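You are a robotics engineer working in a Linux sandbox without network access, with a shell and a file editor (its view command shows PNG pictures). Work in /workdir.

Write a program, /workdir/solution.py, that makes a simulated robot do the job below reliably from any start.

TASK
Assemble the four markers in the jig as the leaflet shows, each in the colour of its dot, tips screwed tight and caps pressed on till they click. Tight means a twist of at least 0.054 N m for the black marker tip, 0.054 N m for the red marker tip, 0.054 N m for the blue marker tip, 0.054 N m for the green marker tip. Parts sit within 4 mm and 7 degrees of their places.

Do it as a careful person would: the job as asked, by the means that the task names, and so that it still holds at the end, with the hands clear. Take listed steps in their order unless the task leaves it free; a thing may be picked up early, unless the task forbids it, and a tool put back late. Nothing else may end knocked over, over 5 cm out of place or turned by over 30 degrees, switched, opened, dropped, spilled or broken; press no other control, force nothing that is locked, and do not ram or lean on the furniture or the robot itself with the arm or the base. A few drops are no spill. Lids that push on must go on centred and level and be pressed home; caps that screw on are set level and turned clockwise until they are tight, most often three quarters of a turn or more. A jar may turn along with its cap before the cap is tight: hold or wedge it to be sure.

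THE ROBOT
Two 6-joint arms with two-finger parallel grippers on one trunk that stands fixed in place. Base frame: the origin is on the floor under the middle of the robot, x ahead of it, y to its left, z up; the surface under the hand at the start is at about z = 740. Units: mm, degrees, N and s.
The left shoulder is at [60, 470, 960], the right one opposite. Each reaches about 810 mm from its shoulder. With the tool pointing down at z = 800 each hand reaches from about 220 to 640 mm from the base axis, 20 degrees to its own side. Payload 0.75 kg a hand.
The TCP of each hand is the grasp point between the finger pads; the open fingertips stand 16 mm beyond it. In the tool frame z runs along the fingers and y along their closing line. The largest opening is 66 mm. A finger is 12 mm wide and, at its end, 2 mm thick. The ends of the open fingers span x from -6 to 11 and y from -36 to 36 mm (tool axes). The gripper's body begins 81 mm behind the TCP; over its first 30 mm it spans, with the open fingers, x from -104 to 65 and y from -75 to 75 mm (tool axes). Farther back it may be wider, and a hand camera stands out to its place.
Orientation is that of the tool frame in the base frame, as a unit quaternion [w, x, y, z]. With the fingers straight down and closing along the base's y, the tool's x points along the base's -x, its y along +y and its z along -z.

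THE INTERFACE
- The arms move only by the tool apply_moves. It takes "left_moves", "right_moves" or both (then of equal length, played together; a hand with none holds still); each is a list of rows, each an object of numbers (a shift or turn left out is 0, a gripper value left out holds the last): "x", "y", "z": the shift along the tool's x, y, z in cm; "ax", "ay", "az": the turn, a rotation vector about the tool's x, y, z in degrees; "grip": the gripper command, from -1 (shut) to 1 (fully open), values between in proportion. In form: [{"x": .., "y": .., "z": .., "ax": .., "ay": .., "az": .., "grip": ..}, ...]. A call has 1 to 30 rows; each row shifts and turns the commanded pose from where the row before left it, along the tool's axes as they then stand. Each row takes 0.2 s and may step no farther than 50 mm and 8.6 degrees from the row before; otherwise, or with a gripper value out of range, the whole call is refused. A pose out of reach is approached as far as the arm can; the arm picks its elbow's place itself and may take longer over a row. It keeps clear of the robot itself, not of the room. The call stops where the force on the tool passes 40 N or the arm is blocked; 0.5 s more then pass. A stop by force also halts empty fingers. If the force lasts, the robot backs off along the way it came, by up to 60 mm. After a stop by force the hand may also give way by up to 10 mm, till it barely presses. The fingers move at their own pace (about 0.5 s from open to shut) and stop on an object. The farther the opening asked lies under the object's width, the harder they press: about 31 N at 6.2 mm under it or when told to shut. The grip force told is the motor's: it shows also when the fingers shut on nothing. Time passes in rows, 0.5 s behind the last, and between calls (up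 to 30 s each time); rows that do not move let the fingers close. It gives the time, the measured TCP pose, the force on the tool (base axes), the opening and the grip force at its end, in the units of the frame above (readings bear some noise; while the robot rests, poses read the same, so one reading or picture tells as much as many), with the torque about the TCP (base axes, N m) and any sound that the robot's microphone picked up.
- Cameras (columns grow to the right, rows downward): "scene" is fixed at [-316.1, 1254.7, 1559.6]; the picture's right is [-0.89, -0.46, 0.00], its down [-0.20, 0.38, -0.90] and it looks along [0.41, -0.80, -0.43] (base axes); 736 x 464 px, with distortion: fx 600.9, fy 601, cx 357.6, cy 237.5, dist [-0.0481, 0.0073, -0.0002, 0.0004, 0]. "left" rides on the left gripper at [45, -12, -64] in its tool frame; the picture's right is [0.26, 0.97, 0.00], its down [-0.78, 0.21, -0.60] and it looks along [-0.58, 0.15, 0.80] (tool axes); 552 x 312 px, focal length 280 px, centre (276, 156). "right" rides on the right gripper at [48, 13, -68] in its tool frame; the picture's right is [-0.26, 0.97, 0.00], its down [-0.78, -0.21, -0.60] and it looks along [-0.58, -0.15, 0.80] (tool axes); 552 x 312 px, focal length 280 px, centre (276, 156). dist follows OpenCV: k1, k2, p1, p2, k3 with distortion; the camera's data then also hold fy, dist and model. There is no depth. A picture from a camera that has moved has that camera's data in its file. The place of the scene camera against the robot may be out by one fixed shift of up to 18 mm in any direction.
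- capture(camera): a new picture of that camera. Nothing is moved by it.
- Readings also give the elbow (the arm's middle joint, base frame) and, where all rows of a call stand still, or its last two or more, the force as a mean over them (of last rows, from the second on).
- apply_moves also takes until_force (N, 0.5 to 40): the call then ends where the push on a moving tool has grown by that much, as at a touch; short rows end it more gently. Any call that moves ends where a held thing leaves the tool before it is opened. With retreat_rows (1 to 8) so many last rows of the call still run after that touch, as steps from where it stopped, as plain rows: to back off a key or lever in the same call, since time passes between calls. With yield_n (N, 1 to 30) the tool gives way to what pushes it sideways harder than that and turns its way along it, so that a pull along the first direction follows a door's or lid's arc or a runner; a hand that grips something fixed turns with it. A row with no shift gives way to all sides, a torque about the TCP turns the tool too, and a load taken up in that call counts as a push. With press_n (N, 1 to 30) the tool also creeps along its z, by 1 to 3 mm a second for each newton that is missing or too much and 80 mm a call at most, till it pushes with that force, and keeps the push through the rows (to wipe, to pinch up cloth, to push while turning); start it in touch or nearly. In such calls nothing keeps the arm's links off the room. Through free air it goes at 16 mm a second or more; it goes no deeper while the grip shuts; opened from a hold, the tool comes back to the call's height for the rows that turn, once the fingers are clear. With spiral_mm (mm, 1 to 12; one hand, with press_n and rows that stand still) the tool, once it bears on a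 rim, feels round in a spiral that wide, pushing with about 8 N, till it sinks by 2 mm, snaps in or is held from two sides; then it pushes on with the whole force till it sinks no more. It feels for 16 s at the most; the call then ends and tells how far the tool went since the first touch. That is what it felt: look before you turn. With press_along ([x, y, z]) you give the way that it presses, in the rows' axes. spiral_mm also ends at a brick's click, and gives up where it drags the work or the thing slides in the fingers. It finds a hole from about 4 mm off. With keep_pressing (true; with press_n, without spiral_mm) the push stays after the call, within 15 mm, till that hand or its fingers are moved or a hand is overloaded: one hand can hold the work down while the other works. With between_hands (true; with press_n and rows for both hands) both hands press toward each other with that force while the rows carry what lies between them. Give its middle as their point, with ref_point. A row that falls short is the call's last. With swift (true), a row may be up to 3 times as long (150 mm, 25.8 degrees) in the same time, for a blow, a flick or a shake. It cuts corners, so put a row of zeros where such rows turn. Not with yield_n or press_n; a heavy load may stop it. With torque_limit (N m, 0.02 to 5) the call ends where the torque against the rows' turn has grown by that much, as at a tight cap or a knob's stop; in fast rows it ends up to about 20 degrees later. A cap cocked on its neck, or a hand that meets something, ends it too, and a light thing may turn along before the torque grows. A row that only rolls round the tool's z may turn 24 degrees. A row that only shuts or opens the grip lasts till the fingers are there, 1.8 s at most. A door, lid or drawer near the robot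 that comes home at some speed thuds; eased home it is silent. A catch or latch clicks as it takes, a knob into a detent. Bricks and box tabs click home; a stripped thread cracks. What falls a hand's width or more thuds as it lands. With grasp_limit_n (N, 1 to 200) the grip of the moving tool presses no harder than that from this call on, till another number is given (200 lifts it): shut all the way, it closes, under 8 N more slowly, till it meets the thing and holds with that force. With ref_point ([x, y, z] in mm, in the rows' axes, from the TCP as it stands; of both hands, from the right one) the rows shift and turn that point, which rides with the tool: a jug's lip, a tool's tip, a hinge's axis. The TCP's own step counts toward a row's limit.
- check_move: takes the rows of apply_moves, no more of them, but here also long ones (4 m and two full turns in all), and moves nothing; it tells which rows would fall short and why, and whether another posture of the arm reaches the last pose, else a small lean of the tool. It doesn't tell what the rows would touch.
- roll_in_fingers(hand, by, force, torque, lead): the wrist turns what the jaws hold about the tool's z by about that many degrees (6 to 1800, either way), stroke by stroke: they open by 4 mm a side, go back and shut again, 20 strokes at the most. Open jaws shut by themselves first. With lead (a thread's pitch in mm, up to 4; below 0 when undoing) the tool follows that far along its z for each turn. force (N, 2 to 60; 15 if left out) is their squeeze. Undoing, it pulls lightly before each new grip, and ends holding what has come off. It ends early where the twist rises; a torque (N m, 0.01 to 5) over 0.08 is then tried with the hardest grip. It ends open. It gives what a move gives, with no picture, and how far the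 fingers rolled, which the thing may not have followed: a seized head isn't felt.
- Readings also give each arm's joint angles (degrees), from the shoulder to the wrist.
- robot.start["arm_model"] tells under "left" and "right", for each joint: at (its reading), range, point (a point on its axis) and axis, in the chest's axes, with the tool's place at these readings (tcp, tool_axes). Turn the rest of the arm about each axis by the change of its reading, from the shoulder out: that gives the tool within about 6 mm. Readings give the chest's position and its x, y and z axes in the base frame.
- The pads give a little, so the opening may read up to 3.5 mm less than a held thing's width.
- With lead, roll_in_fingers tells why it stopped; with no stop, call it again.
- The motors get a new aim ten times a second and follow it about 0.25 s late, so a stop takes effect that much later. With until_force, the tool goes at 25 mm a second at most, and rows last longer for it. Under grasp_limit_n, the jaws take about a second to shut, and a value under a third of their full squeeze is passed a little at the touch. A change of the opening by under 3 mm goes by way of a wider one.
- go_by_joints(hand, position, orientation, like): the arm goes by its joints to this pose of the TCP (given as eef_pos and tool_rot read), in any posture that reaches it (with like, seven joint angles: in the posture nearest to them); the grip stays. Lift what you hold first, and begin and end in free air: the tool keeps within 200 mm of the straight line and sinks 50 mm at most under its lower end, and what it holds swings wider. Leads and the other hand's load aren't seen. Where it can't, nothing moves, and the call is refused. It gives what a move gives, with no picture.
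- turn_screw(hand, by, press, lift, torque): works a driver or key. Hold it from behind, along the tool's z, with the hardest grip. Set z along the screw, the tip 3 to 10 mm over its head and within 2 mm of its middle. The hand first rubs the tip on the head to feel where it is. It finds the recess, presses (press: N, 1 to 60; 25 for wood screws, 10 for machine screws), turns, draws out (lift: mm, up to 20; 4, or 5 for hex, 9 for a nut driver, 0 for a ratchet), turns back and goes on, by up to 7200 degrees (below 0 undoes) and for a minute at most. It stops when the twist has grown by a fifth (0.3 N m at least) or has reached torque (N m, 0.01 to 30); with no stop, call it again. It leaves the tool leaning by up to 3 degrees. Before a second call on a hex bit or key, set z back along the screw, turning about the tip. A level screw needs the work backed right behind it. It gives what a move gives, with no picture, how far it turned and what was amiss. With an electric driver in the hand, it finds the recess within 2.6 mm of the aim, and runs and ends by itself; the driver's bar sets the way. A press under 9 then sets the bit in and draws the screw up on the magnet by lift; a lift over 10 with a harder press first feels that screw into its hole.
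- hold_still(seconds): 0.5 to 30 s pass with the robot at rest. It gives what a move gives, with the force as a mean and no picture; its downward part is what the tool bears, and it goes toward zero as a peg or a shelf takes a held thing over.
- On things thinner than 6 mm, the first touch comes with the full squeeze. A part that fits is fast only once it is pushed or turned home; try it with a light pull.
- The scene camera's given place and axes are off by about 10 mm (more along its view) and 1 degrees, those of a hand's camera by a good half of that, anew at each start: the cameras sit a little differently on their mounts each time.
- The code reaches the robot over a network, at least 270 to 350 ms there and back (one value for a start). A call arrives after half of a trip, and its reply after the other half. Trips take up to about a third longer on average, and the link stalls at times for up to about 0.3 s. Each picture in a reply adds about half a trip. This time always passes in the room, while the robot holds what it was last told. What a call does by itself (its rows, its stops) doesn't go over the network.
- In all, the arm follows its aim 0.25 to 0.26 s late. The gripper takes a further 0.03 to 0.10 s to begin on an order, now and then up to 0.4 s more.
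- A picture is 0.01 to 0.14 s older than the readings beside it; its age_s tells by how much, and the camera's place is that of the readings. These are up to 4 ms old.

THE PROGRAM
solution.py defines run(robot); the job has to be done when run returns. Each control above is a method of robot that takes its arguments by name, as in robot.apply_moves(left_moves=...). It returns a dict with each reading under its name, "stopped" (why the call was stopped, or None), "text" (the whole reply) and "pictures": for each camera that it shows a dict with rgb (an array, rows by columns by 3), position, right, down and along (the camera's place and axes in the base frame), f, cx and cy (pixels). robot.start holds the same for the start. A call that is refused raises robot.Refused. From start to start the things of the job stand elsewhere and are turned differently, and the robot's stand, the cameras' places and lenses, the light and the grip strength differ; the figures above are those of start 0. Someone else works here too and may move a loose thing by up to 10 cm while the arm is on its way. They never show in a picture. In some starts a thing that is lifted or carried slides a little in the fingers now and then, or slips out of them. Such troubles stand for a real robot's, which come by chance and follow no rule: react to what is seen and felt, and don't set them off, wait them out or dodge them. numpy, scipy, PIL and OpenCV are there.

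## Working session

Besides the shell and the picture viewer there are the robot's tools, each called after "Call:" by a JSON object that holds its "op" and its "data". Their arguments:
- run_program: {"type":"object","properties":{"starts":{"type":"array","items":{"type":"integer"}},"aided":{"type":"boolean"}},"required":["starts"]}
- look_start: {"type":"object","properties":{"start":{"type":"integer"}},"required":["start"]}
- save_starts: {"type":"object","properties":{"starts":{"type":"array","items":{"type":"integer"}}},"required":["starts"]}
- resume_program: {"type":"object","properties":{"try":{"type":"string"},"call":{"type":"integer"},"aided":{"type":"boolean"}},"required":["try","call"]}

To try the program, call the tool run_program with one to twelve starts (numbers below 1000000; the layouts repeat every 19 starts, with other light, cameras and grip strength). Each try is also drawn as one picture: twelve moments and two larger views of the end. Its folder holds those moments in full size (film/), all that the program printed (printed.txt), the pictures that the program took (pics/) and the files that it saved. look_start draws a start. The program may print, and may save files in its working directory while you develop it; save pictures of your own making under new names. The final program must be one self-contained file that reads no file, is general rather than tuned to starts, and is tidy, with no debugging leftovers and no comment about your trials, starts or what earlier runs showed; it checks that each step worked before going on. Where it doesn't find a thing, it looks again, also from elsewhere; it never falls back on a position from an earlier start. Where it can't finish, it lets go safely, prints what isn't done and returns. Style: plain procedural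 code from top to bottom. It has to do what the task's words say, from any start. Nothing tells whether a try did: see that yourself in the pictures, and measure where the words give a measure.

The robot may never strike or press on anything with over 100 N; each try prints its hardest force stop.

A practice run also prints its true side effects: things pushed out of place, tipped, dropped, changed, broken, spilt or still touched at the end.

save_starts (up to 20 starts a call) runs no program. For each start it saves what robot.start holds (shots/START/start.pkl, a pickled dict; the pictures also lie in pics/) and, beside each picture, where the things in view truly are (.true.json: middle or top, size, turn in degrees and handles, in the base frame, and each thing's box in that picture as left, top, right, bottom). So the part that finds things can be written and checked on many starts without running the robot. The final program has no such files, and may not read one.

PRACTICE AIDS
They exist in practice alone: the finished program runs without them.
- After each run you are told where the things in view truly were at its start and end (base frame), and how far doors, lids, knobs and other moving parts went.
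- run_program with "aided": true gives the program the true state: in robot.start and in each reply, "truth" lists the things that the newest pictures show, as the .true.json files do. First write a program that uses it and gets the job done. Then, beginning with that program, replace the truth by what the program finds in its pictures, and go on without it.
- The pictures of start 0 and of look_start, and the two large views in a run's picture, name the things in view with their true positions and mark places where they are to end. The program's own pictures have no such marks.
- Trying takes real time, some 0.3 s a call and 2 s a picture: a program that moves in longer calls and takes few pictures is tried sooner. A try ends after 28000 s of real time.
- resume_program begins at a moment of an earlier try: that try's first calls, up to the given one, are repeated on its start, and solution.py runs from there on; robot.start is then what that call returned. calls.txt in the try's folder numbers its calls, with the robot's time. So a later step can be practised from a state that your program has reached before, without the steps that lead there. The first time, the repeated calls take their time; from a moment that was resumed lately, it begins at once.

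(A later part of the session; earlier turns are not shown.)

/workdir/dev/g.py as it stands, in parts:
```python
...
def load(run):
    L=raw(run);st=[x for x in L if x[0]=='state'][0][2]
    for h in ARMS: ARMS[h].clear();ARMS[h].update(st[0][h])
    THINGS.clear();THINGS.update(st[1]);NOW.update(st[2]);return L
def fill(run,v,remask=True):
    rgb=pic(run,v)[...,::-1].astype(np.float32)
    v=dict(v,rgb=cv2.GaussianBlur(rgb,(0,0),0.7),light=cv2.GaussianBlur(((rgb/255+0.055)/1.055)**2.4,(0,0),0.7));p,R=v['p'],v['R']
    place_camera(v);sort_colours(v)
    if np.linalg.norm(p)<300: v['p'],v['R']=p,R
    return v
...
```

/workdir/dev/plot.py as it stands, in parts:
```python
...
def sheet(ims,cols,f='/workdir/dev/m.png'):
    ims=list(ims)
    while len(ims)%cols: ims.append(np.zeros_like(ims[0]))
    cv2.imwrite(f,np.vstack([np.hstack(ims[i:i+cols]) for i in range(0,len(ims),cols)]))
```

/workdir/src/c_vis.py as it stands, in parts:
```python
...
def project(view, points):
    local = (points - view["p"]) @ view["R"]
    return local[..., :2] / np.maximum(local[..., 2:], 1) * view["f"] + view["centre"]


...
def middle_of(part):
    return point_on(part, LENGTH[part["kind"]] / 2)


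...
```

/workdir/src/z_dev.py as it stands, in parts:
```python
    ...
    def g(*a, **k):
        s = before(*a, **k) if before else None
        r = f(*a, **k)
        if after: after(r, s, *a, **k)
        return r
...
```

```bash
cd /workdir && python3 dev/s.py 025 40 | cut -c1-175
```

```text
025_start57 calls/t 854 1781.6 cpu 60 adv 40 snaps 3 rel 901 901 899 900 misses 6 settle 1.3 minq 0.73 sight red-barrel@176 Not done: the green marker's cap.
       230 471.0 DROP green-core [482.5 231.7 846.0] T [487, 230] z746 y-86 t1
       235 482.8 settle False 3 [1.7 -3.4 10.3]
       242 501.1 sight green-core True q0.99 [307.8 -26.6 739.3] d [-1.4 6.6 -0.7] T [314, -30] z740 y-115 t0 
       562 1136.0 !! None {'heard': 'thud'}
       562 1140.3 DROP black-cap [526.7 -183.5 946.1] T [547, -215] z738 y-5 t90
       564 1144.1 enter right black-cap <h45 t20> () -> False
       579 1183.3 inspect black-cap [525.3 -184.4 740.0] -> True mid [588.2 -216.1 751.3] axis [-0.1 -1.0 -0.0] False T [594, -219] z735 y-5 t90
       623 1265.9 enter right black-cap <h180 t45> ([4.4 3.6 10.0] [2.8 3.5 9.8] [4.1 3.3 9.6]) -> False
       630 1276.6 settle False 3 [1.6 -4.3 -9.2]
       653 1315.5 enter right black-cap <h180 t45> ([4.4 3.6 10.0] [2.8 3.5 9.8] [4.1 3.3 9.6] [3.5 1.9 2.8] [4.3 4.0 10.2]) -> False
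       672 1347.8 press right -> False
       673 1347.8 !! None {'heard': 'thud'}
       675 1351.7 sight black-cap False q0.09 [443.9 25.6 854.8] d [0.0 0.0 0.0] T [550, -51] z740 y21 t0 
       692 1398.1 inspect black-cap [443.9 25.6 854.8] -> True mid [544.5 -47.2 760.3] axis [0.0 0.0 1.0] False T [550, -51] z740 y21 t0
       724 1453.6 !! None {'heard': 'thud'}
       724 1456.9 DROP red-cap [340.6 -70.7 954.4] T [328, -88] z736 y137 t90
       726 1460.7 enter right red-cap <h45 t10> () -> False
       733 1479.3 inspect red-cap [340.4 -71.2 740.0] -> True mid [322.3 -85.6 753.4] axis [-0.7 -0.7 0.0] False T [328, -88] z736 y137 t90
       785 1578.6 !! None {'heard': 'thud'}
       785 1583.1 DROP green-cap [444.8 -167.8 939.4] 
       787 1587.0 enter right green-cap <h30 t0> () -> False
       794 1604.1 inspect green-cap [443.1 -168.8 740.0] -> True mid [444.3 -168.1 776.3] axis [0.0 0.0 1.0] False 
       797 1615.1 sight green-cap False q0.00 [444.3 -168.1 755.8] d [0.0 0.0 0.0] 
       798 1618.1 pick right green-cap <h90 t60> -> False
       806 1639.5 inspect green-cap [444.3 -168.1 755.8] -> True mid [444.2 -168.0 776.4] axis [0.0 0.0 1.0] False 
       809 1650.5 sight green-cap False q0.00 [444.2 -168.0 755.9] d [0.0 0.0 0.0] 
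       810 1653.8 pick right green-cap <h90 t60> -> False
       818 1675.1 inspect green-cap [444.2 -168.0 755.9] -> True mid [443.9 -168.2 776.2] axis [0.0 0.0 1.0] False 
       821 1686.0 sight green-cap False q0.00 [443.9 -168.2 755.7] d [0.0 0.0 0.0] 
       822 1689.4 pick right green-cap <h90 t60> -> False
       830 1710.6 inspect green-cap [443.9 -168.2 755.7] -> True mid [444.2 -168.1 776.5] axis [0.0 0.0 1.0] False 
       833 1721.6 sight green-cap False q0.00 [444.2 -168.1 756.0] d [0.0 0.0 0.0] 
       834 1724.6 pick right green-cap <h90 t60> -> False
       842 1745.9 inspect green-cap [444.2 -168.1 756.0] -> True mid [443.9 -168.3 776.5] axis [0.0 0.0 1.0] False 
       845 1756.9 sight green-cap False q0.00 [443.9 -168.3 756.0] d [0.0 0.0 0.0] 
       846 1760.0 pick right green-cap <h90 t60> -> False
       854 1781.6 inspect green-cap [443.9 -168.3 756.0] -> True mid [444.3 -168.1 776.5] axis [0.0 0.0 1.0] False 
025_start58 calls/t 797 1694.4 cpu 60 adv 40 snaps 3 rel 900 900 901 misses 0 settle 1.0 minq 0.64 sight black-core@398 Not done: the green marker's core.
Not done: the green marker's tip.
Not done: the green marker's cap.
       45 101.6 DROP blue-barrel [388.9 565.0 850.2] T [379, 567] z740 y115 t0
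       48 112.0 enter left blue-barrel <h-45 t10> () -> False
       55 126.9 inspect blue-barrel [415.3 10.5 740.0] -> False mid [415.3 10.5 779.0] axis [0.0 0.0 1.0] False T [379, 567] z740 y115 t0
       97 222.0 inspect blue-barrel [656.0 -24.0 740.0] -> False mid [415.3 10.5 779.0] axis [0.0 0.0 1.0] False T [379, 567] z740 y115 t0
       105 244.2 inspect blue-barrel [752.0 228.0 751.0] -> False mid [415.3 10.5 779.0] axis [0.0 0.0 1.0] False T [379, 567] z740 y115 t0
       112 257.2 inspect blue-barrel [772.0 68.0 757.0] -> False mid [415.3 10.5 779.0] axis [0.0 0.0 1.0] False T [379, 567] z740 y115 t0
       119 272.7 inspect blue-barrel [792.0 336.0 768.0] -> False mid [415.3 10.5 779.0] axis [0.0 0.0 1.0] False T [379, 567] z740 y115 t0
       119 272.7 find_again blue-barrel -> False
       126 289.5 inspect blue-barrel [415.3 10.5 740.0] -> False mid [415.3 10.5 779.0] axis [0.0 0.0 1.0] False T [379, 567] z740 y115 t0
       169 386.0 inspect blue-barrel [388.0 564.0 740.0] -> True mid [388.6 564.2 779.2] axis [0.0 0.0 1.0] False T [379, 567] z740 y115 t0
       202 448.1 !! None {'heard': 'thud'}
       202 452.3 DROP green-barrel [306.7 112.1 930.1] T [294, 123] z740 y-153 t0
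       204 457.4 enter left green-barrel <h-60 t25> () -> False
       211 473.5 inspect green-barrel [303.9 112.3 740.0] -> True mid [298.7 121.6 778.5] axis [0.0 0.0 1.0] False T [294, 123] z740 y-153 t0
       241 538.4 DROP red-barrel [576.3 204.8 844.6] T [571, 211] z740 y-141 t0
       244 546.8 enter left red-barrel <h-45 t5> () -> False
       258 581.7 inspect red-barrel [423.6 70.9 740.0] -> True mid [576.5 205.8 780.1] axis [0.0 0.0 1.0] False T [571, 211] z740 y-141 t0
       307 668.8 DROP blue-core [506.8 451.0 849.0] T [499, 455] z747 y-92 t1
       311 677.6 held blue-core True q0.83 [23.9 -1.9 76.5] d [2.0 -2.5 -4.5] dpitch -1.0 mid [448.9 19.6 898.5] T [446, 23] z834 y-107 t4
       315 685.1 settle False 4 [-1.1 1.2 -8.8]
       339 726.8 !! None {'heard': 'thud'}
       339 732.0 DROP green-core [379.2 -10.6 938.2] T [338, 51] z738 y170 t90
       341 736.3 enter left green-core <h-60 t30> () -> False
       357 785.1 inspect green-core [381.9 -15.4 740.0] -> True mid [340.7 48.9 746.8] axis [-0.2 -1.0 -0.0] False T [338, 51] z738 y170 t90
       684 1443.4 !! None {'heard': 'thud'}
       684 1447.3 DROP blue-cap [488.9 -207.1 946.5] T [456, -222] z753 y-57 t89
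       686 1451.0 enter right blue-cap <h45 t20> () -> False
       701 1492.5 inspect blue-cap [487.6 -207.9 740.0] -> True mid [456.3 -224.8 770.2] axis [-0.9 -0.5 0.0] False T [456, -222] z753 y-57 t89
025_start59 calls/t 1296 2912.3 cpu 137 adv 52 snaps 2 rel 901 900 901 misses 0 settle 1.0 minq 0.64 sight green-tip@316 Not done: the blue marker's tip.
Not done: the black marker's cap.
Not done: the blue marker's cap.
       118 231.8 DROP black-barrel [635.6 312.8 932.6] T [565, 302] z736 y-77 t90
       120 235.7 enter left black-barrel <h-60 t10> () -> False
       134 269.6 inspect black-barrel [634.3 313.2 740.0] -> True mid [567.8 299.9 751.1] axis [-1.0 -0.2 0.0] False T [565, 302] z736 y-77 t90
       200 409.4 !! None {'heard': 'thud'}
       200 412.2 DROP blue-core [439.3 340.3 948.7] T [433, 339] z758 y-94 t0
       202 416.1 enter left blue-core <h-45 t5> () -> False
       209 432.2 inspect blue-core [437.9 340.8 740.0] -> True mid [436.7 338.1 800.3] axis [0.0 0.0 1.0] False T [433, 339] z758 y-94 t0
       278 565.1 DROP green-tip [572.1 -219.0 888.8] T [487, -227] z748 y-58 t101
       295 608.7 inspect green-tip [573.0 -218.6 740.0] -> True mid [479.6 -212.6 766.3] axis [0.9 0.4 -0.1] False T [477, -211] z751 y75 t97
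       415 859.7 !! None {'heard': 'thud, thud, thud'}
       415 862.6 DROP blue-tip [330.7 -269.0 930.3] T [-7, -270] z12 y60 t61
       416 862.6 !! None {'heard': 'thud, thud'}
       424 885.9 inspect blue-tip [329.5 -269.8 740.0] -> False mid [329.5 -269.8 766.0] axis [0.0 0.0 1.0] False T(old) [37, -259] z-11 y61 t101
       467 985.1 inspect blue-tip [776.0 -72.0 809.0] -> False mid [329.5 -269.8 766.0] axis [0.0 0.0 1.0] False T(old) [37, -259] z-11 y61 t101
       467 985.1 find_again blue-tip -> False
       474 1005.9 inspect blue-tip [329.5 -269.8 740.0] -> False mid [329.5 -269.8 766.0] axis [0.0 0.0 1.0] False T(old) [37, -259] z-11 y61 t101
       517 1103.7 inspect blue-tip [816.0 -68.0 767.6] -> False mid [329.5 -269.8 766.0] axis [0.0 0.0 1.0] False T(old) [37, -259] z-11 y61 t101
       524 1120.1 inspect blue-tip [816.0 4.0 750.6] -> False mid [329.5 -269.8 766.0] axis [0.0 0.0 1.0] False T(old) [37, -259] z-11 y61 t101
       530 1138.2 inspect blue-tip [816.0 96.0 767.6] -> False mid [329.5 -269.8 766.0] axis [0.0 0.0 1.0] False T(old) [37, -259] z-11 y61 t101
       530 1138.2 find_again blue-tip -> False
       538 1162.1 inspect blue-tip [329.5 -269.8 740.0] -> False mid [329.5 -269.8 766.0] axis [0.0 0.0 1.0] False T(old) [37, -259] z-11 y61 t101
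       581 1259.8 inspect blue-tip [776.0 -72.0 809.0] -> False mid [329.5 -269.8 766.0] axis [0.0 0.0 1.0] False T(old) [37, -259] z-11 y61 t101
       581 1259.8 find_again blue-tip -> False
       588 1280.6 inspect blue-tip [329.5 -269.8 740.0] -> False mid [329.5 -269.8 766.0] axis [0.0 0.0 1.0] False T(old) [37, -259] z-11 y61 t101
       631 1379.8 inspect blue-tip [776.0 -72.0 809.0] -> False mid [329.5 -269.8 766.0] axis [0.0 0.0 1.0] False T(old) [37, -259] z-11 y61 t101
       631 1379.8 find_again blue-tip -> False
       638 1400.5 inspect blue-tip [329.5 -269.8 740.0] -> False mid [329.5 -269.8 766.0] axis [0.0 0.0 1.0] False T(old) [37, -259] z-11 y61 t101
       681 1498.9 inspect blue-tip [816.0 -68.0 767.6] -> False mid [329.5 -269.8 766.0] axis [0.0 0.0 1.0] False T(old) [37, -259] z-11 y61 t101
       685 1513.7 inspect blue-tip [816.0 56.0 767.6] -> False mid [329.5 -269.8 766.0] axis [0.0 0.0 1.0] False T(old) [37, -259] z-11 y61 t101
       693 1537.3 inspect blue-tip [816.0 -4.0 756.6] -> False mid [329.5 -269.8 766.0] axis [0.0 0.0 1.0] False T(old) [37, -259] z-11 y61 t101
       693 1537.3 find_again blue-tip -> False
       700 1558.2 inspect blue-tip [329.5 -269.8 740.0] -> False mid [329.5 -269.8 766.0] axis [0.0 0.0 1.0] False T(old) [37, -259] z-11 y61 t101
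       743 1655.6 inspect blue-tip [776.0 -72.0 809.0] -> False mid [329.5 -269.8 766.0] axis [0.0 0.0 1.0] False T(old) [37, -259] z-11 y61 t101
       743 1655.6 find_again blue-tip -> False
       750 1676.2 inspect blue-tip [329.5 -269.8 740.0] -> False mid [329.5 -269.8 766.0] axis [0.0 0.0 1.0] False T(old) [37, -259] z-11 y61 t101
       793 1775.6 inspect blue-tip [776.0 -72.0 809.0] -> False mid [329.5 -269.8 766.0] axis [0.0 0.0 1.0] False T(old) [37, -259] z-11 y61 t101
       793 1775.6 find_again blue-tip -> False
       800 1796.1 inspect blue-tip [329.5 -269.8 740.0] -> False mid [329.5 -269.8 766.0] axis [0.0 0.0 1.0] False T(old) [37, -259] z-11 y61 t101
       843 1893.9 inspect blue-tip [816.0 -68.0 767.6] -> False mid [329.5 -269.8 766.0] axis [0.0 0.0 1.0] False T(old) [37, -259] z-11 y61 t101
       847 1908.5 inspect blue-tip [816.0 84.0 767.6] -> False mid [329.5 -269.8 766.0] axis [0.0 0.0 1.0] False T(old) [37, -259] z-11 y61 t101
025_start60 calls/t 784 1618.8 cpu 42 adv 33 snaps 4 rel 901 900 900 899 misses -2 settle 1.1 minq 0.56 sight red-tip@450 
       46 105.1 DROP black-cap [534.4 34.2 849.6] T [538, 34] z740 y141 t0
       179 356.0 DROP red-core [423.3 246.0 929.8] T [393, 260] z755 y-110 t90
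       181 359.8 enter left red-core <h-45 t10> () -> False
       196 397.7 inspect red-core [423.4 246.2 740.0] -> True mid [389.0 260.2 766.0] axis [-0.9 0.4 0.0] False T [393, 260] z755 y-110 t90
       221 451.9 sight green-core True q0.74 [431.5 296.0 745.3] d [5.7 -1.1 -0.7] T [435, 296] z746 y-92 t0 
       260 532.2 sight black-core True q0.77 [434.2 348.3 744.7] d [5.2 -0.8 -1.3] T [438, 348] z746 y-92 t0 
       286 580.6 !! None {'heard': 'thud'}
       286 584.5 DROP blue-tip [347.0 -152.1 889.4] T [343, -90] z731 y-45 t101
       288 588.6 enter right blue-tip <h45 t10> () -> False
       303 628.3 inspect blue-tip [346.7 -152.6 740.0] -> True mid [339.3 -90.4 749.4] axis [0.1 1.0 -0.2] False T [343, -90] z731 y-45 t101
       332 698.8 sight blue-tip True q0.94 [446.6 -28.1 838.2] d [5.3 -1.6 0.4] T [450, -28] z838 y-25 t0 rel 0/0 barrel y32 z756
       407 855.7 !! None {'heard': 'thud'}
       407 860.2 DROP red-tip [322.6 -187.8 931.0] T [372, -230] z729 y-15 t101
       409 864.1 enter right red-tip <h-105 t25> () -> False
       424 906.4 inspect red-tip [316.9 -190.6 740.0] -> True mid [353.5 -226.9 749.2] axis [0.4 0.9 -0.2] False T [357, -227] z729 y-7 t101
       447 966.9 sight red-tip True q0.61 [319.8 53.2 749.3] d [0.7 -5.9 -1.3] T [311, 33] z730 y165 t101 
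       589 1236.9 DROP black-tip [551.1 -378.0 776.8] T [551, -378] z741 y30 t0
       598 1258.8 inspect black-tip [549.6 -378.0 740.0] -> True mid [549.6 -378.4 765.9] axis [0.0 0.0 1.0] False T [553, -379] z740 y29 t0
       759 1574.5 inspect black-cap [534.5 34.0 740.0] -> True mid [533.7 33.7 761.4] axis [0.0 0.0 1.0] False T [538, 34] z740 y141 t0
025_start62 calls/t 779 1597.9 cpu 40 adv 31 snaps 4 rel 900 901 900 901 misses 1 settle 0.9 minq 0.76 held green-barrel@121 
       73 155.2 DROP red-barrel [558.4 481.5 931.7] T [499, 521] z735 y59 t90
       75 159.4 enter left red-barrel <h-45 t15> () -> False
       90 199.6 inspect red-barrel [558.0 482.1 740.0] -> True mid [505.7 522.0 750.8] axis [-0.9 0.5 0.0] False T [499, 521] z735 y59 t90
       179 379.6 DROP blue-core [411.4 294.3 933.3] T [407, 299] z758 y-95 t0
       181 384.2 enter left blue-core <h-45 t30> () -> False
       188 400.8 inspect blue-core [412.4 291.9 740.0] -> True mid [412.8 299.9 800.6] axis [0.0 0.0 1.0] False T [407, 299] z758 y-95 t0
       275 574.1 DROP black-core [414.4 260.4 850.8] T [407, 262] z746 y-93 t1
       278 581.4 enter left black-core <h-30 t10> () -> False
       293 620.4 inspect black-core [504.9 161.7 740.0] -> True mid [411.4 262.8 789.1] axis [0.0 0.0 1.0] False T [406, 262] z746 y-93 t0
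025_start63 calls/t 630 1337.7 cpu 46 adv 37 snaps 3 rel 900 900 901 misses -2 settle 0.9 minq 0.6 sight green-tip@506 Not done: the black marker's tip.
Not done: the black marker's cap.
       120 246.8 !! None {'heard': 'thud'}
       120 250.5 DROP green-barrel [393.6 -140.2 923.3] T [390, -140] z740 y75 t0
       122 254.2 enter right green-barrel <h45 t25> () -> False
       129 270.8 inspect green-barrel [395.8 -138.0 740.0] -> True mid [393.8 -138.0 780.5] axis [0.0 0.0 1.0] False T [390, -140] z740 y75 t0
       236 488.5 DROP green-core [338.7 18.0 869.9] T [309, 58] z741 y-145 t74
       253 531.8 inspect green-core [338.6 18.3 740.0] -> True mid [312.8 59.4 747.8] axis [0.5 -0.8 0.0] False T [309, 58] z739 y-148 t90
       448 933.9 !! None {'heard': 'thud'}
       448 937.2 DROP black-tip [446.3 -144.1 930.1] T [429, -170] z746 y-149 t100
       457 960.7 inspect black-tip [445.0 -145.3 740.0] -> True mid [433.1 -166.7 765.7] axis [-0.7 0.7 -0.2] False T [429, -169] z745 y-151 t101
       466 988.6 DROP green-tip [328.6 -63.7 925.0] T [356, -21] z733 y15 t100
       468 993.3 enter right green-tip <h45 t0> () -> False
       483 1036.9 inspect green-tip [327.5 -65.5 740.0] -> True mid [359.0 -18.1 749.7] axis [0.5 0.8 -0.2] False T [356, -20] z732 y18 t101
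```

```bash
cd /workdir && grep -n "green-core" runs/025_start58/out.txt | tail -22 | cut -c1-170; echo; grep -n "black-cap" runs/025_start59/out.txt | tail -34 | head -20| cut -c1-170; echo; grep "black-tip" runs/025_start63/out.txt | tail -24 | head -8 | cut -c1-170
```

```text
155: 357  785.1  inspect green-core [381.9 -15.4 740.0] -> True mid [340.7 48.9 746.8] axis [-0.2 -1.0 -0.0] False T [338, 51] z738 y170 t90
156: 357  785.1  find_again green-core -> True
157: 357  785.1 ADVANCE green-core
158: 357  785.1  plan_move green-core -> (None None None green-core)
159: 357  785.1 ADVANCE green-core
160: 357  785.1  plan_move green-core -> (None None None green-core)
161: 357  785.1 ADVANCE green-core
162: 357  785.1  plan_move green-core -> (None None None green-core)
163: 357  785.1 ADVANCE green-core
164: 357  785.1  plan_move green-core -> (None None None green-core)
165: 357  785.1 ADVANCE green-core
166: 357  785.1  plan_move green-core -> (None None None green-core)
167: 357  785.1 ADVANCE green-core
168: 357  785.1  plan_move green-core -> (None None None green-core)
169: 357  785.1 ADVANCE green-core
170: 357  785.1  plan_move green-core -> (None None None green-core)
171: 357  785.1 ADVANCE green-core
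172: 357  785.1  plan_move green-core -> (None None None green-core)
173: 357  785.1 ADVANCE green-core
174: 357  785.1  plan_move green-core -> (None None None green-core)
175: 357  785.1 ADVANCE green-core
176: 357  785.1  plan_move green-core -> (None None None green-core)

499:1244 2794.5   sight black-cap True q0.93 [609.3 -32.4 740.1] d [-0.0 0.0 -0.1] T [607, -30] z740 y-56 t0 
501:1248 2802.3  pick right black-cap <h45 t35> -> False
502:1248 2802.3 ADVANCE black-cap
503:1248 2802.3  plan_move black-cap -> (right <h45 t35> <h60 t35> black-cap)
504:1251 2807.6   sight black-cap True q1.00 [609.4 -32.5 739.9] d [0.1 -0.1 -0.2] T [607, -30] z740 y-56 t0 
507:1254 2812.4   sight black-cap True q1.00 [610.1 -31.8 740.0] d [0.8 0.7 0.1] T [607, -30] z740 y-56 t0 
509:1262 2827.4  pick right black-cap <h45 t35> -> False
510:1262 2827.4 ADVANCE black-cap
511:1262 2827.4  plan_move black-cap -> (right <h45 t35> <h60 t35> black-cap)
512:1265 2833.0   sight black-cap True q1.00 [609.5 -32.4 739.9] d [-0.7 -0.6 -0.0] T [607, -30] z740 y-56 t0 
515:1268 2837.4   sight black-cap True q0.97 [610.4 -31.5 739.6] d [1.0 0.9 -0.3] T [607, -30] z740 y-56 t0 
517:1277 2853.2 DROP black-cap [609.7 -35.0 807.6] T [634, -22] z738 y-71 t90
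518:1277 2853.2  pick right black-cap <h45 t35> -> True
519:1277 2853.2  insert right black-cap <h60 t35>
520:1280 2862.8  enter right black-cap <h60 t35> () -> False
521:1280 2862.8 ADVANCE black-cap
522:1296 2912.3  inspect black-cap [270.5 97.4 740.0] -> True mid [412.6 121.3 755.5] axis [-0.8 -0.5 0.1] False T [634, -22] z738 y-71 t90
523:1296 2912.3  find_again black-cap -> True
524:1296 2912.3 ADVANCE black-cap
525:1296 2912.3  plan_move black-cap -> (None None None black-cap)

 448  937.2 DROP black-tip [446.3 -144.1 930.1] T [429, -170] z746 y-149 t100
 450  941.9 ADVANCE black-tip
 457  960.7  inspect black-tip [445.0 -145.3 740.0] -> True mid [433.1 -166.7 765.7] axis [-0.7 0.7 -0.2] False T [429, -169] z745 y-151 t101
 457  960.7  find_again black-tip -> True
 457  960.7 ADVANCE black-tip
 457  960.7  plan_move black-tip -> (None None None black-tip)
 457  960.7 ADVANCE black-tip
 457  960.7  plan_move black-tip -> (None None None black-tip)
```

```bash
cd /workdir && awk '$1>=579 && $1<=720' runs/025_start57/out.txt | cut -c1-170 | head -80
```

```text
 579 1183.3  inspect black-cap [525.3 -184.4 740.0] -> True mid [588.2 -216.1 751.3] axis [-0.1 -1.0 -0.0] False T [594, -219] z735 y-5 t90
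 579 1183.3  find_again black-cap -> True
 579 1183.3 ADVANCE black-cap
 579 1183.3  plan_move black-cap -> (right <h86 t46> <h180 t45> black-cap)
 582 1191.3   sight black-cap True q0.83 [589.6 -196.6 752.3] d [-0.2 -0.9 0.8] T [594, -219] z735 y-5 t90 
 583 1193.5   settle True 1 [-1.0 -0.6 -0.1]
 584 1195.8   settle True 1 [-0.1 -1.1 0.4]
 585 1195.8   sight black-cap True q0.85 [589.7 -197.1 752.7] d [0.1 -0.4 0.4] T [594, -219] z735 y-5 t90 
 585 1195.8   settle True 0 [-0.1 -0.6 0.0]
 587 1200.1  pick right black-cap <h86 t46> -> True
 587 1200.1  insert right black-cap <h180 t45>
 589 1206.8   held black-cap True q1.00 [-17.7 0.2 31.3] d [0.8 0.2 -0.2] dpitch -1.1 mid [473.2 13.3 948.1] T [480, 11] z924 y140 t179
 589 1206.8   sight black-tip True q0.89 [443.1 24.7 835.2] d [0.8 0.1 0.1] T [449, 22] z834 y-144 t0 rel 901/726 barrel y-60 z756
 591 1210.1   held black-cap True q0.92 [-17.8 0.3 31.2] d [-0.1 0.1 -0.0] dpitch 0.1 mid [442.5 25.0 913.8] T [450, 22] z890 y140 t179
 599 1224.2   settle True 8 [1.1 1.8 5.2]
 600 1227.0   touch [3.4 2.8 18.7] F [3.9 7.0 12.0]
 602 1228.7   held black-cap True q0.88 [-17.8 0.2 31.2] d [-0.1 -0.0 -0.1] dpitch 0.1 mid [441.1 22.7 910.3] T [448, 20] z886 y140 t179
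 610 1242.5   settle True 8 [1.3 1.4 5.0]
 611 1245.4   touch [2.0 2.6 18.5] F [0.0 1.1 15.0]
 613 1247.1   held black-cap True q0.90 [-17.8 0.2 31.1] d [0.1 -0.1 -0.0] dpitch -0.0 mid [440.4 23.6 910.2] T [447, 21] z886 y139 t178
 621 1261.2   settle True 8 [0.7 2.6 4.7]
 622 1264.3   touch [3.1 2.4 18.4] F [2.6 7.2 20.1]
 623 1265.9  enter right black-cap <h180 t45> ([4.4 3.6 10.0] [2.8 3.5 9.8] [4.1 3.3 9.6]) -> False
 625 1268.2   held black-cap True q1.00 [-17.3 0.0 30.7] d [0.4 -0.1 -0.4] dpitch -0.4 mid [469.2 10.9 917.2] T [476, 9] z893 y139 t176
 625 1268.2   sight black-tip True q0.92 [443.1 25.4 835.3] d [0.0 0.7 0.1] T [449, 23] z834 y-144 t0 rel 901/726 barrel y-60 z756
 627 1271.1   held black-cap True q0.96 [-17.7 -0.0 30.9] d [-0.4 -0.1 0.2] dpitch 0.5 mid [444.9 19.6 895.0] T [451, 17] z870 y139 t177
 630 1276.6   settle False 3 [1.6 -4.3 -9.2]
 632 1278.4   held black-cap True q0.85 [-17.8 -0.1 30.9] d [-0.1 -0.0 0.0] dpitch 0.2 mid [443.5 23.3 900.2] T [450, 21] z875 y139 t178
 640 1292.6   settle True 8 [0.4 0.5 -0.8]
 641 1295.0   touch [2.9 1.4 11.7] F [2.7 0.5 6.0]
 643 1297.0   held black-cap True q0.90 [-17.5 -0.1 31.3] d [0.3 -0.0 0.4] dpitch -0.7 mid [437.1 29.4 911.9] T [444, 27] z887 y140 t179
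 651 1311.0   settle True 8 [0.6 1.8 5.3]
 652 1313.9   touch [3.3 3.2 18.9] F [4.3 11.3 14.2]
 653 1315.5  enter right black-cap <h180 t45> ([4.4 3.6 10.0] [2.8 3.5 9.8] [4.1 3.3 9.6] [3.5 1.9 2.8] [4.3 4.0 10.2]) -> False
 655 1318.1   held black-cap True q1.00 [-17.3 -0.1 30.8] d [0.3 -0.0 -0.4] dpitch -0.1 mid [481.8 13.0 934.8] T [488, 11] z910 y139 t178
 655 1318.1   sight black-tip True q0.99 [443.9 25.6 835.5] d [0.8 0.2 0.2] T [450, 23] z834 y-144 t0 rel 901/726 barrel y-60 z756
 657 1321.1   held black-cap True q0.98 [-17.2 -0.1 30.7] d [0.1 0.0 -0.2] dpitch -0.1 mid [445.1 22.5 902.6] T [452, 20] z877 y139 t178
 664 1333.5   settle True 7 [1.1 -0.2 -0.1]
 665 1335.9   touch [3.5 -1.2 4.2] F [0.5 -8.6 1.0]
 665 1335.9  enter right black-cap <h180 t45> ([4.4 3.6 10.0] [3.8 -1.2 -4.7]) -> True
 666 1338.4   touch [6.2 -3.1 4.8] F [1.1 -7.7 2.7]
 672 1347.8  press right -> False
 673 1347.8 !! None {'heard': 'thud'}
 675 1351.7   sight black-cap False q0.09 [443.9 25.6 854.8] d [0.0 0.0 0.0] T [550, -51] z740 y21 t0 
 675 1351.7 ADVANCE black-cap
 692 1398.1  inspect black-cap [443.9 25.6 854.8] -> True mid [544.5 -47.2 760.3] axis [0.0 0.0 1.0] False T [550, -51] z740 y21 t0
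 692 1398.1  find_again black-cap -> True
 692 1398.1 ADVANCE black-cap
 692 1398.1  plan_move black-cap -> (right <h90 t25> <h60 t25> black-cap)
 695 1404.5   sight black-cap True q1.00 [544.4 -46.8 739.1] d [-0.1 0.5 -0.6] T [550, -51] z740 y21 t0 
 696 1406.7   settle True 1 [1.8 -1.4 0.1]
 697 1408.9   settle True 1 [0.8 -0.1 -0.4]
 698 1408.9   sight black-cap True q0.89 [544.2 -46.9 739.8] d [-0.2 -0.2 0.7] T [550, -51] z740 y21 t0 
 698 1408.9   settle True 0 [0.9 0.1 -1.1]
 700 1413.2  pick right black-cap <h90 t25> -> True
 700 1413.2  insert right black-cap <h60 t25>
 702 1417.3   held black-cap True q1.00 [12.5 -0.1 35.2] d [-0.7 -0.1 -0.3] dpitch 1.4 mid [403.6 34.7 920.1] T [409, 32] z898 y-9 t1
 702 1417.3   sight black-tip True q0.98 [444.3 25.2 835.8] d [1.1 -0.3 0.3] T [450, 23] z834 y-144 t0 rel 901/726 barrel y-60 z756
 704 1420.3   held black-cap True q0.98 [12.4 -0.2 35.2] d [-0.1 -0.1 -0.1] dpitch 0.7 mid [442.7 26.1 912.5] T [448, 23] z891 y-9 t1
 706 1424.3   settle True 2 [-0.6 -0.6 0.4]
 707 1426.8   touch [0.4 0.4 -1.8] F [1.1 1.2 -1.2]
 707 1426.8  enter right black-cap <h60 t25> ([0.4 0.3 -10.9]) -> True
 708 1429.0   touch [0.9 1.0 0.9] F [-0.2 0.2 2.2]
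 709 1429.0 !! None {'heard': 'snap'}
 710 1432.1  press right -> True
 713 1435.8   sight black-cap True q1.00 [444.1 24.9 854.9] d [-0.2 -0.3 0.1] T [450, 23] z854 y-10 t0 
 713 1435.8 ADVANCE red-cap
 713 1435.8  plan_move red-cap -> (right <h60 t10> <h45 t10> red-cap)
 716 1441.5   sight red-cap True q0.97 [274.7 -99.1 740.3] d [0.1 0.5 0.3] T [281, -102] z740 y175 t0 
 717 1443.8   settle True 1 [0.1 -0.3 -0.7]
 718 1446.0   settle True 1 [-1.7 -0.2 0.1]
 719 1446.0   sight red-cap True q0.91 [274.7 -98.9 740.5] d [-0.0 0.2 0.3] T [281, -102] z740 y175 t0 
```

```bash
cd /workdir && grep -n "black-cap" runs/025_start59/out.txt | head -3; sed -n 425,470p runs/025_start59/out.txt | cut -c1-150; grep -n "settle" runs/025_start59/out.txt | tail -12
```

```text
494:1238 2782.7 ADVANCE black-cap
495:1238 2782.7  plan_move black-cap -> (right <h45 t35> <h60 t35> black-cap)
496:1241 2790.1   sight black-cap True q1.00 [609.3 -32.5 740.2] d [-0.6 -0.9 0.2] T [607, -30] z740 y-56 t0 
1139 2562.3   sight black-tip True q0.93 [336.7 95.5 835.4] d [-0.2 0.2 0.0] T [333, 97] z834 y128 t0 rel 901/1050 barrel y25 z756
1140 2565.5 ADVANCE green-cap
1140 2565.5  plan_move green-cap -> (left <h-60 t15> <h-30 t15> green-cap)
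1143 2570.4   sight green-cap True q1.00 [398.8 -31.8 739.1] d [0.5 -0.5 -0.9] T [395, -30] z740 y-153 t0 
1144 2572.5   settle True 1 [0.5 -1.2 1.7]
1145 2574.8   settle True 1 [-0.7 0.3 -1.9]
1146 2574.8   sight green-cap True q0.92 [398.9 -31.8 739.7] d [0.1 0.0 0.6] T [395, -30] z740 y-153 t0 
1147 2576.9   settle True 1 [-0.3 0.4 -0.9]
1149 2580.7  pick left green-cap <h-60 t15> -> True
1149 2580.7  insert left green-cap <h-30 t15>
1150 2580.7 !! None {'heard': 'thud'}
1150 2584.2 DROP green-cap [491.0 75.3 948.9] T [509, -49] z735 y-168 t91
1152 2587.9  enter left green-cap <h-30 t15> () -> False
1152 2587.9 ADVANCE green-cap
1167 2626.2  inspect green-cap [491.8 74.8 740.0] -> True mid [512.2 -50.8 751.9] axis [-0.2 1.0 -0.0] False T [509, -49] z736 y-167 t90
1167 2626.2  find_again green-cap -> True
1167 2626.2 ADVANCE green-cap
1167 2626.2  plan_move green-cap -> (left <h-77 t35> <h90 t55> green-cap)
1171 2641.8   sight green-cap True q0.97 [517.3 -73.0 750.9] d [0.5 -2.2 -1.1] T [509, -49] z736 y-167 t90 
1172 2643.9   settle True 1 [-0.3 0.5 1.6]
1173 2646.2   settle True 1 [0.2 0.2 0.1]
1174 2646.2   sight green-cap True q0.95 [516.9 -72.2 751.5] d [-0.4 0.8 0.6] T [509, -49] z736 y-167 t90 
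1174 2646.2   settle True 0 [0.5 -0.6 -0.6]
1176 2650.3  pick left green-cap <h-77 t35> -> True
1176 2650.3  insert left green-cap <h90 t55>
1179 2659.3   held green-cap True q1.00 [-21.4 0.0 25.2] d [-0.2 0.0 -0.9] dpitch -0.5 mid [568.0 114.4 920.0] T [565, 115] z901 y39 t0
1179 2659.3   sight green-tip True q0.95 [556.4 142.7 834.7] d [-0.2 -1.0 0.1] T [553, 144] z834 y83 t0 rel 901/900 barrel y46 z756
1181 2662.1   held green-cap True q1.00 [-21.2 -0.0 25.0] d [0.2 -0.0 -0.2] dpitch -0.3 mid [557.4 141.6 912.1] T [555, 143] z892 y39 t0
1185 2669.2   settle True 4 [-0.7 -0.7 0.2]
1186 2671.6   touch [-0.3 0.4 0.2] F [-1.8 0.4 -0.7]
1186 2671.6  enter left green-cap <h90 t55> ([-0.2 0.4 -8.8]) -> True
1187 2673.9   touch [0.2 0.3 0.6] F [-0.4 -0.6 -0.4]
1188 2673.9 !! None {'heard': 'snap'}
1189 2676.9  press left -> True
1192 2680.8   sight green-cap True q1.00 [556.6 143.6 854.0] d [0.2 0.9 0.0] T [553, 144] z854 y40 t0 
1192 2680.8 ADVANCE red-cap
1192 2680.8  plan_move red-cap -> (left <h-60 t25> <h-45 t25> red-cap)
1196 2690.7   sight red-cap True q1.00 [347.2 -126.9 739.6] d [0.4 -1.0 -0.4] T [344, -125] z740 y161 t0 
1197 2692.9   settle True 1 [-0.8 -1.3 1.4]
1198 2695.1   settle True 1 [0.4 1.3 0.3]
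1199 2695.1   sight red-cap True q0.92 [347.3 -126.6 740.0] d [0.1 0.3 0.4] T [344, -125] z740 y161 t0 
1199 2695.1   settle True 0 [0.3 1.0 -0.1]
1201 2699.3  pick left red-cap <h-60 t25> -> True
1201 2699.3  insert left red-cap <h-45 t25>
1202 2699.3 !! None {'heard': 'thud'}
1202 2702.1 DROP red-cap [344.1 -122.2 945.4] T [360, -115] z735 y115 t90
479:1218 2745.2   settle True 2 [-0.2 -0.7 -2.7]
481:1222 2750.7   settle True 3 [-0.1 -0.3 0.9]
487:1231 2771.2   settle True 3 [0.4 0.1 0.7]
497:1242 2792.2   settle True 1 [2.2 -0.1 2.3]
498:1243 2794.5   settle True 1 [1.8 0.6 2.3]
500:1247 2799.8   settle False 3 [-3.1 -1.6 -6.4]
505:1252 2809.8   settle True 1 [0.2 -0.1 1.0]
506:1253 2812.4   settle True 1 [-0.3 -1.1 1.8]
508:1261 2824.7   settle False 7 [-4.0 -3.3 -10.5]
513:1266 2835.1   settle True 1 [-1.8 -1.4 0.5]
514:1267 2837.4   settle True 1 [-0.9 -1.7 -0.3]
516:1275 2849.4   settle True 7 [0.8 -0.6 -1.3]
```

```bash
cd /workdir && python3 - <<'E'
import pickle,numpy as np
np.set_printoptions(suppress=True,precision=2,linewidth=200)
L=pickle.load(open('runs/025_start59/log.pkl','rb'))
for x in L:
    if x[0]=='follow' and (1240<=x[1]<=1247 or 1252<=x[1]<=1261):
        c=[y for y in L if y[0]=='command' and y[1]==x[1]][0]
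        r=[y for y in L if y[0]=='apply_moves' and y[1]==x[1]][0][2]
        print(x[1],'want',x[4][-1],'miss',x[5]-x[4][-1],'aim-want',c[3]-x[4][-1],r['right_ft_force'])
E
```

```text
1240 want [ 37.15  62.96  48.23   7.61  35.35 -14.23] miss [-0.18 -0.19  0.1   0.59 -0.17 -0.55] aim-want [ 0.   -1.76 -0.37  0.03 -0.22  0.  ] [3.1, 1.3, -1.3]
1242 want [ 37.2   64.8   46.21   7.53  35.52 -14.11] miss [-0.13  0.07 -0.52  0.03  0.22  0.05] aim-want [ 0.   -1.77 -0.37  0.03 -0.22  0.  ] [-6.7, -5.4, -0.7]
1243 want [ 37.59  76.99  29.89   6.41  39.56 -12.56] miss [-0.05  0.32 -1.08 -0.06  0.68  0.07] aim-want [ 0.   -1.86 -0.38  0.03 -0.22  0.  ] [0.9, 0.5, -0.9]
1245 want [ 37.6   77.01  29.88   6.41  39.56 -12.56] miss [ 0.24  0.17 -1.13 -0.41  0.49  0.5 ] aim-want [ 0.   -1.86 -0.38  0.03 -0.22  0.  ] [-11.2, -8.4, 0.3]
1246 want [ 37.6   77.01  29.88   6.41  39.56 -12.56] miss [ 0.05  0.02  1.13 -0.02 -0.73 -0.23] aim-want [ 0.   -1.86 -0.38  0.03 -0.22  0.  ] [13.1, 10.0, -4.3]
1247 want [ 37.6   77.01  29.88   6.41  39.56 -12.56] miss [ 0.04  0.03  0.97  0.13 -0.36 -0.15] aim-want [ 0.   -1.86 -0.38  0.03 -0.22  0.  ] [9.0, 6.8, -2.4]
1252 want [ 37.19  64.84  46.21   7.54  35.49 -14.13] miss [-0.03 -0.06 -0.1   0.04  0.18 -0.24] aim-want [ 0.   -1.78 -0.37  0.03 -0.22  0.  ] [0.0, 0.6, -0.6]
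1253 want [ 37.58  77.03  29.87   6.42  39.54 -12.58] miss [-0.08 -0.64  1.02  0.2  -0.51 -0.01] aim-want [ 0.   -1.86 -0.38  0.03 -0.22  0.  ] [-0.5, 1.0, -0.7]
1255 want [ 37.59  77.41  29.09   6.35  39.94 -12.49] miss [ 0.02 -0.53  0.37  0.05  0.15  0.28] aim-want [ 0.   -1.86 -0.38  0.03 -0.22  0.  ] [2.3, 0.6, 0.5]
1256 want [ 37.59  77.41  29.09   6.35  39.94 -12.49] miss [ 0.04  0.22 -0.97  0.11  0.41 -0.27] aim-want [ 0.   -1.86 -0.38  0.03 -0.22  0.  ] [-9.5, -6.5, -0.8]
1257 want [ 37.59  77.41  29.09   6.35  39.94 -12.49] miss [ 0.07  0.24 -1.12 -0.38  0.57  0.31] aim-want [ 0.   -1.86 -0.38  0.03 -0.22  0.  ] [-5.6, -4.1, 1.3]
1258 want [ 37.59  77.41  29.09   6.35  39.94 -12.49] miss [-0.08  0.21 -0.86  0.44  0.36 -0.21] aim-want [ 0.   -1.86 -0.38  0.03 -0.22  0.  ] [8.9, 6.4, 0.3]
1259 want [ 37.59  77.41  29.09   6.35  39.94 -12.49] miss [-0.02  0.08  0.47 -0.28 -0.69  0.09] aim-want [ 0.   -1.86 -0.38  0.03 -0.22  0.  ] [4.8, 4.3, -1.2]
1260 want [ 37.59  77.41  29.09   6.35  39.94 -12.49] miss [-0.12  0.02  0.44  0.44 -0.32 -0.51] aim-want [ 0.   -1.86 -0.38  0.03 -0.22  0.  ] [5.1, 3.7, -1.0]
1261 want [ 37.59  77.41  29.09   6.35  39.94 -12.49] miss [-0.01  0.03  1.73  0.11 -0.96 -0.2 ] aim-want [ 0.   -1.86 -0.38  0.03 -0.22  0.  ] [13.4, 10.8, -3.5]
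```

```bash
cd /workdir && ls runs | wc -l; grep -l "thud" runs/*/out.txt | tr '\n' ' '; echo; grep -h "!!" runs/*/out.txt | grep -v "snap\|thud" | sed 's/^ *[0-9]* *[0-9.]* //' | cut -c1-90 | sed 's/[0-9.]\+/N/g' | sort | uniq -c | sort -rn | head; python3 - <<'E'
import glob,re,numpy as np
for f in sorted(glob.glob('/workdir/runs/02[0-5]*/out.txt')):
    o=[]
    for l in open(f):
        m=re.search(r'held (\S+) (\w+) q([\d.]+) \[.*?\] d \[(.*?)\] dpitch (\S+)',l)
        if m:
            d=np.array(m[4].split(),float)
            if abs(d[2])>2.5 or abs(float(m[5]))>4: o.append(f'{l.split()[0]}:{m[1]} {d} {m[5]}')
    print(f.split('/')[3],o[:4])
E
```

```text
64
runs/021_start28/out.txt runs/025_start57/out.txt runs/025_start58/out.txt runs/025_start59/out.txt runs/025_start60/out.txt runs/025_start63/out.txt 
     47 !! None {'stops so far': 'N, the hardest at N N'}
     13 !! stopped in row N (left hand): the held thing left the tool; the commanded pose is now 
     12 !! stopped in row N (right hand): the held thing left the tool; the commanded pose is now
      7 !! stopped in row N (left hand): the held thing left the tool; the commanded pose is now t
      5 !! stopped in row N (right hand): the held thing left the tool; the commanded pose is now 
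      2 !! stopped in row N (right hand): the force on the tool passed its limit at N N (the read
      2 !! stopped in row N (right hand): the force on the tool passed its limit at N N (the rea
      1 !! stopped in row N (left hand): the force on the tool passed its limit at N N (the readi
      1 !! stopped in row N (left hand): the force on the tool passed its limit at N N (the read
020_start28 []
021_start10 []
021_start23 []
021_start28 ['427:green-tip [ 0.1  0.1 -1.7] 7.6', '431:green-tip [-0.3 -0.   0.8] -4.7', '623:red-tip [-0.3 -0.1  2.9] -1.5', '707:red-tip [  2.1  -0.  -10.8] -13.1']
021_start3 ['461:black-tip [ 1.2  0.2 -3.5] 10.9', '463:black-tip [-0.9  0.3  3.9] -10.8']
021_start30 []
021_start31 ['263:red-tip [-1.2 -0.1 -1.3] 24.2', '265:red-tip [ 0.8 -0.1  1.2] -24.3']
022_start23 []
023_start3 []
024_start38 []
024_start39 []
024_start40 ['123:blue-barrel [ 5.6 -0.5  0.3] -4.3', '237:red-barrel [ 2.6  0.1 -3. ] -3.2', '304:black-barrel [ 4.2 -0.2 -2.9] -4.2', '312:black-barrel [ 3.4 -0.3 -2.6] -3.8']
024_start42 ['214:red-core [ 5.  -0.2 -3. ] -3.9']
024_start43 []
024_start44 []
024_start45 ['111:black-barrel [3.1 0.2 3.2] -1.2', '170:green-core [2.2 0.6 2.8] -0.3', '675:black-cap [-0.3  0.5 -2.8] 2.2']
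024_start46 []
024_start47 []
024_start51 []
024_start52 []
024_start55 []
025_start57 []
025_start58 ['311:blue-core [ 2.  -2.5 -4.5] -1.0']
025_start59 ['321:green-tip [-3.4  0.  -1.7] 9.6']
025_start60 ['456:red-tip [ 2.3  0.2 -2. ] -5.1']
025_start62 []
025_start63 ['512:green-tip [-2.2 -0.2 -3.1] 9.3']
```

```bash
cd /workdir && cat dev/v1.py; rm -f dev/m.png; python3 dev/v1.py 025_start57@579 025_start57@733 025_start58@701 025_start59@1167; ls -la dev/m.png
```

```text
exec(open('/workdir/dev/g.py').read())
ims=[]
for a in sys.argv[1:]:
    r,n=a.split('@');run=runs(r)[0] if not os.path.exists(f'/workdir/runs/{r}') else r;L=load(run)
    for x in L:
        if x[0]=='fit' and x[1]==int(n):
            v=fill(run,x[2][-1]);ims.append(crop(v,x[7][0],x[4],f"{run[9:]}/{x[1]} {x[3]['kind']} {x[7][1]:.2f}",S=360))
sheet(ims,4)
-rw-r--r-- 1 agent agent 3978806 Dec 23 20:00 dev/m.png
```

```bash
cd /workdir && cat dev/g.py | cut -c1-260; cat > dev/w1.py <<'E'
exec(open('/workdir/dev/g.py').read())
ims=[]
for a in sys.argv[1:]:
    run,n=a.split('@');L=load(run)
    x=max([x for x in L if x[0]=='fit' and x[1]==int(n) and x[3]['kind']=='cap'],key=lambda x:x[7][1])
    for v in x[2]:
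        v=fill(run,v);c=project(v,middle_of(x[7][0]))
        im=cv2.getRectSubPix(v['rgb'],(90,90),tuple(map(float,c)));ims.append(cv2.resize(im,(240,240),interpolation=cv2.INTER_CUBIC).clip(0,255).astype(np.uint8))
sheet(ims,6)
E
rm -f dev/m.png; python3 dev/w1.py 025_start57@579 025_start57@733 025_start58@701 025_start59@1167
```

```text
exec(open('/workdir/dev/h.py').read())
import os,functools
@functools.cache
def raw(run): return pickle.load(open(f'/workdir/runs/{run}/log.pkl','rb'))
@functools.cache
def files(run):
    F=sorted([f for f in glob.glob(f'/workdir/runs/{run}/pics/*.png') if '/000_' not in f],key=lambda f:int(os.path.basename(f).split('_')[0]))
    return dict(zip([x[1] for x in raw(run) if x[0]=='capture'],F))
def pic(run,v): return cv2.imread(files(run)[v['n']])
def runs(*pre): return [os.path.basename(d) for p in pre for d in sorted(glob.glob(f'/workdir/runs/{p}*'))]
def load(run):
    L=raw(run);st=[x for x in L if x[0]=='state'][0][2]
    for h in ARMS: ARMS[h].clear();ARMS[h].update(st[0][h])
    THINGS.clear();THINGS.update(st[1]);NOW.update(st[2]);return L
def fill(run,v,remask=True):
    rgb=pic(run,v)[...,::-1].astype(np.float32)
    v=dict(v,rgb=cv2.GaussianBlur(rgb,(0,0),0.7),light=cv2.GaussianBlur(((rgb/255+0.055)/1.055)**2.4,(0,0),0.7));p,R=v['p'],v['R']
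    place_camera(v);sort_colours(v)
    if np.linalg.norm(p)<300: v['p'],v['R']=p,R
    return v
def crop(v,thing,others,text='',S=260,reach=2):
    P,G,o,w=measure_edges(v,thing,others,reach);uv=project(v,P);A=project(v,points_of(thing));c=(A.max(0)+A.min(0))/2;c=np.clip(c,0,[552,312]);k=S/np.clip((A.max(0)-A.min(0)).max()*1.25,90,400)
    M=np.array([[k,0,S/2-k*c[0]],[0,k,S/2-k*c[1]]]);im=cv2.warpAffine((255*(v['rgb'][...,::-1]/255)**.7).astype(np.uint8),M,(S,S),flags=cv2.INTER_CUBIC)
    for p,oo,ww in zip(uv@M[:,:2].T+M[:,2],o,w): cv2.circle(im,tuple((p*16).round().astype(int).tolist()),12,(0,255,255) if ww>0 and abs(oo)<1.2 else (255,0,255) if ww==0 else (255,255,0),-1,cv2.LINE_AA,4)
    cv2.putText(im,text,(2,12),0,.42,(0,0,0),3);cv2.putText(im,text,(2,12),0,.42,(255,255,255));return im
```

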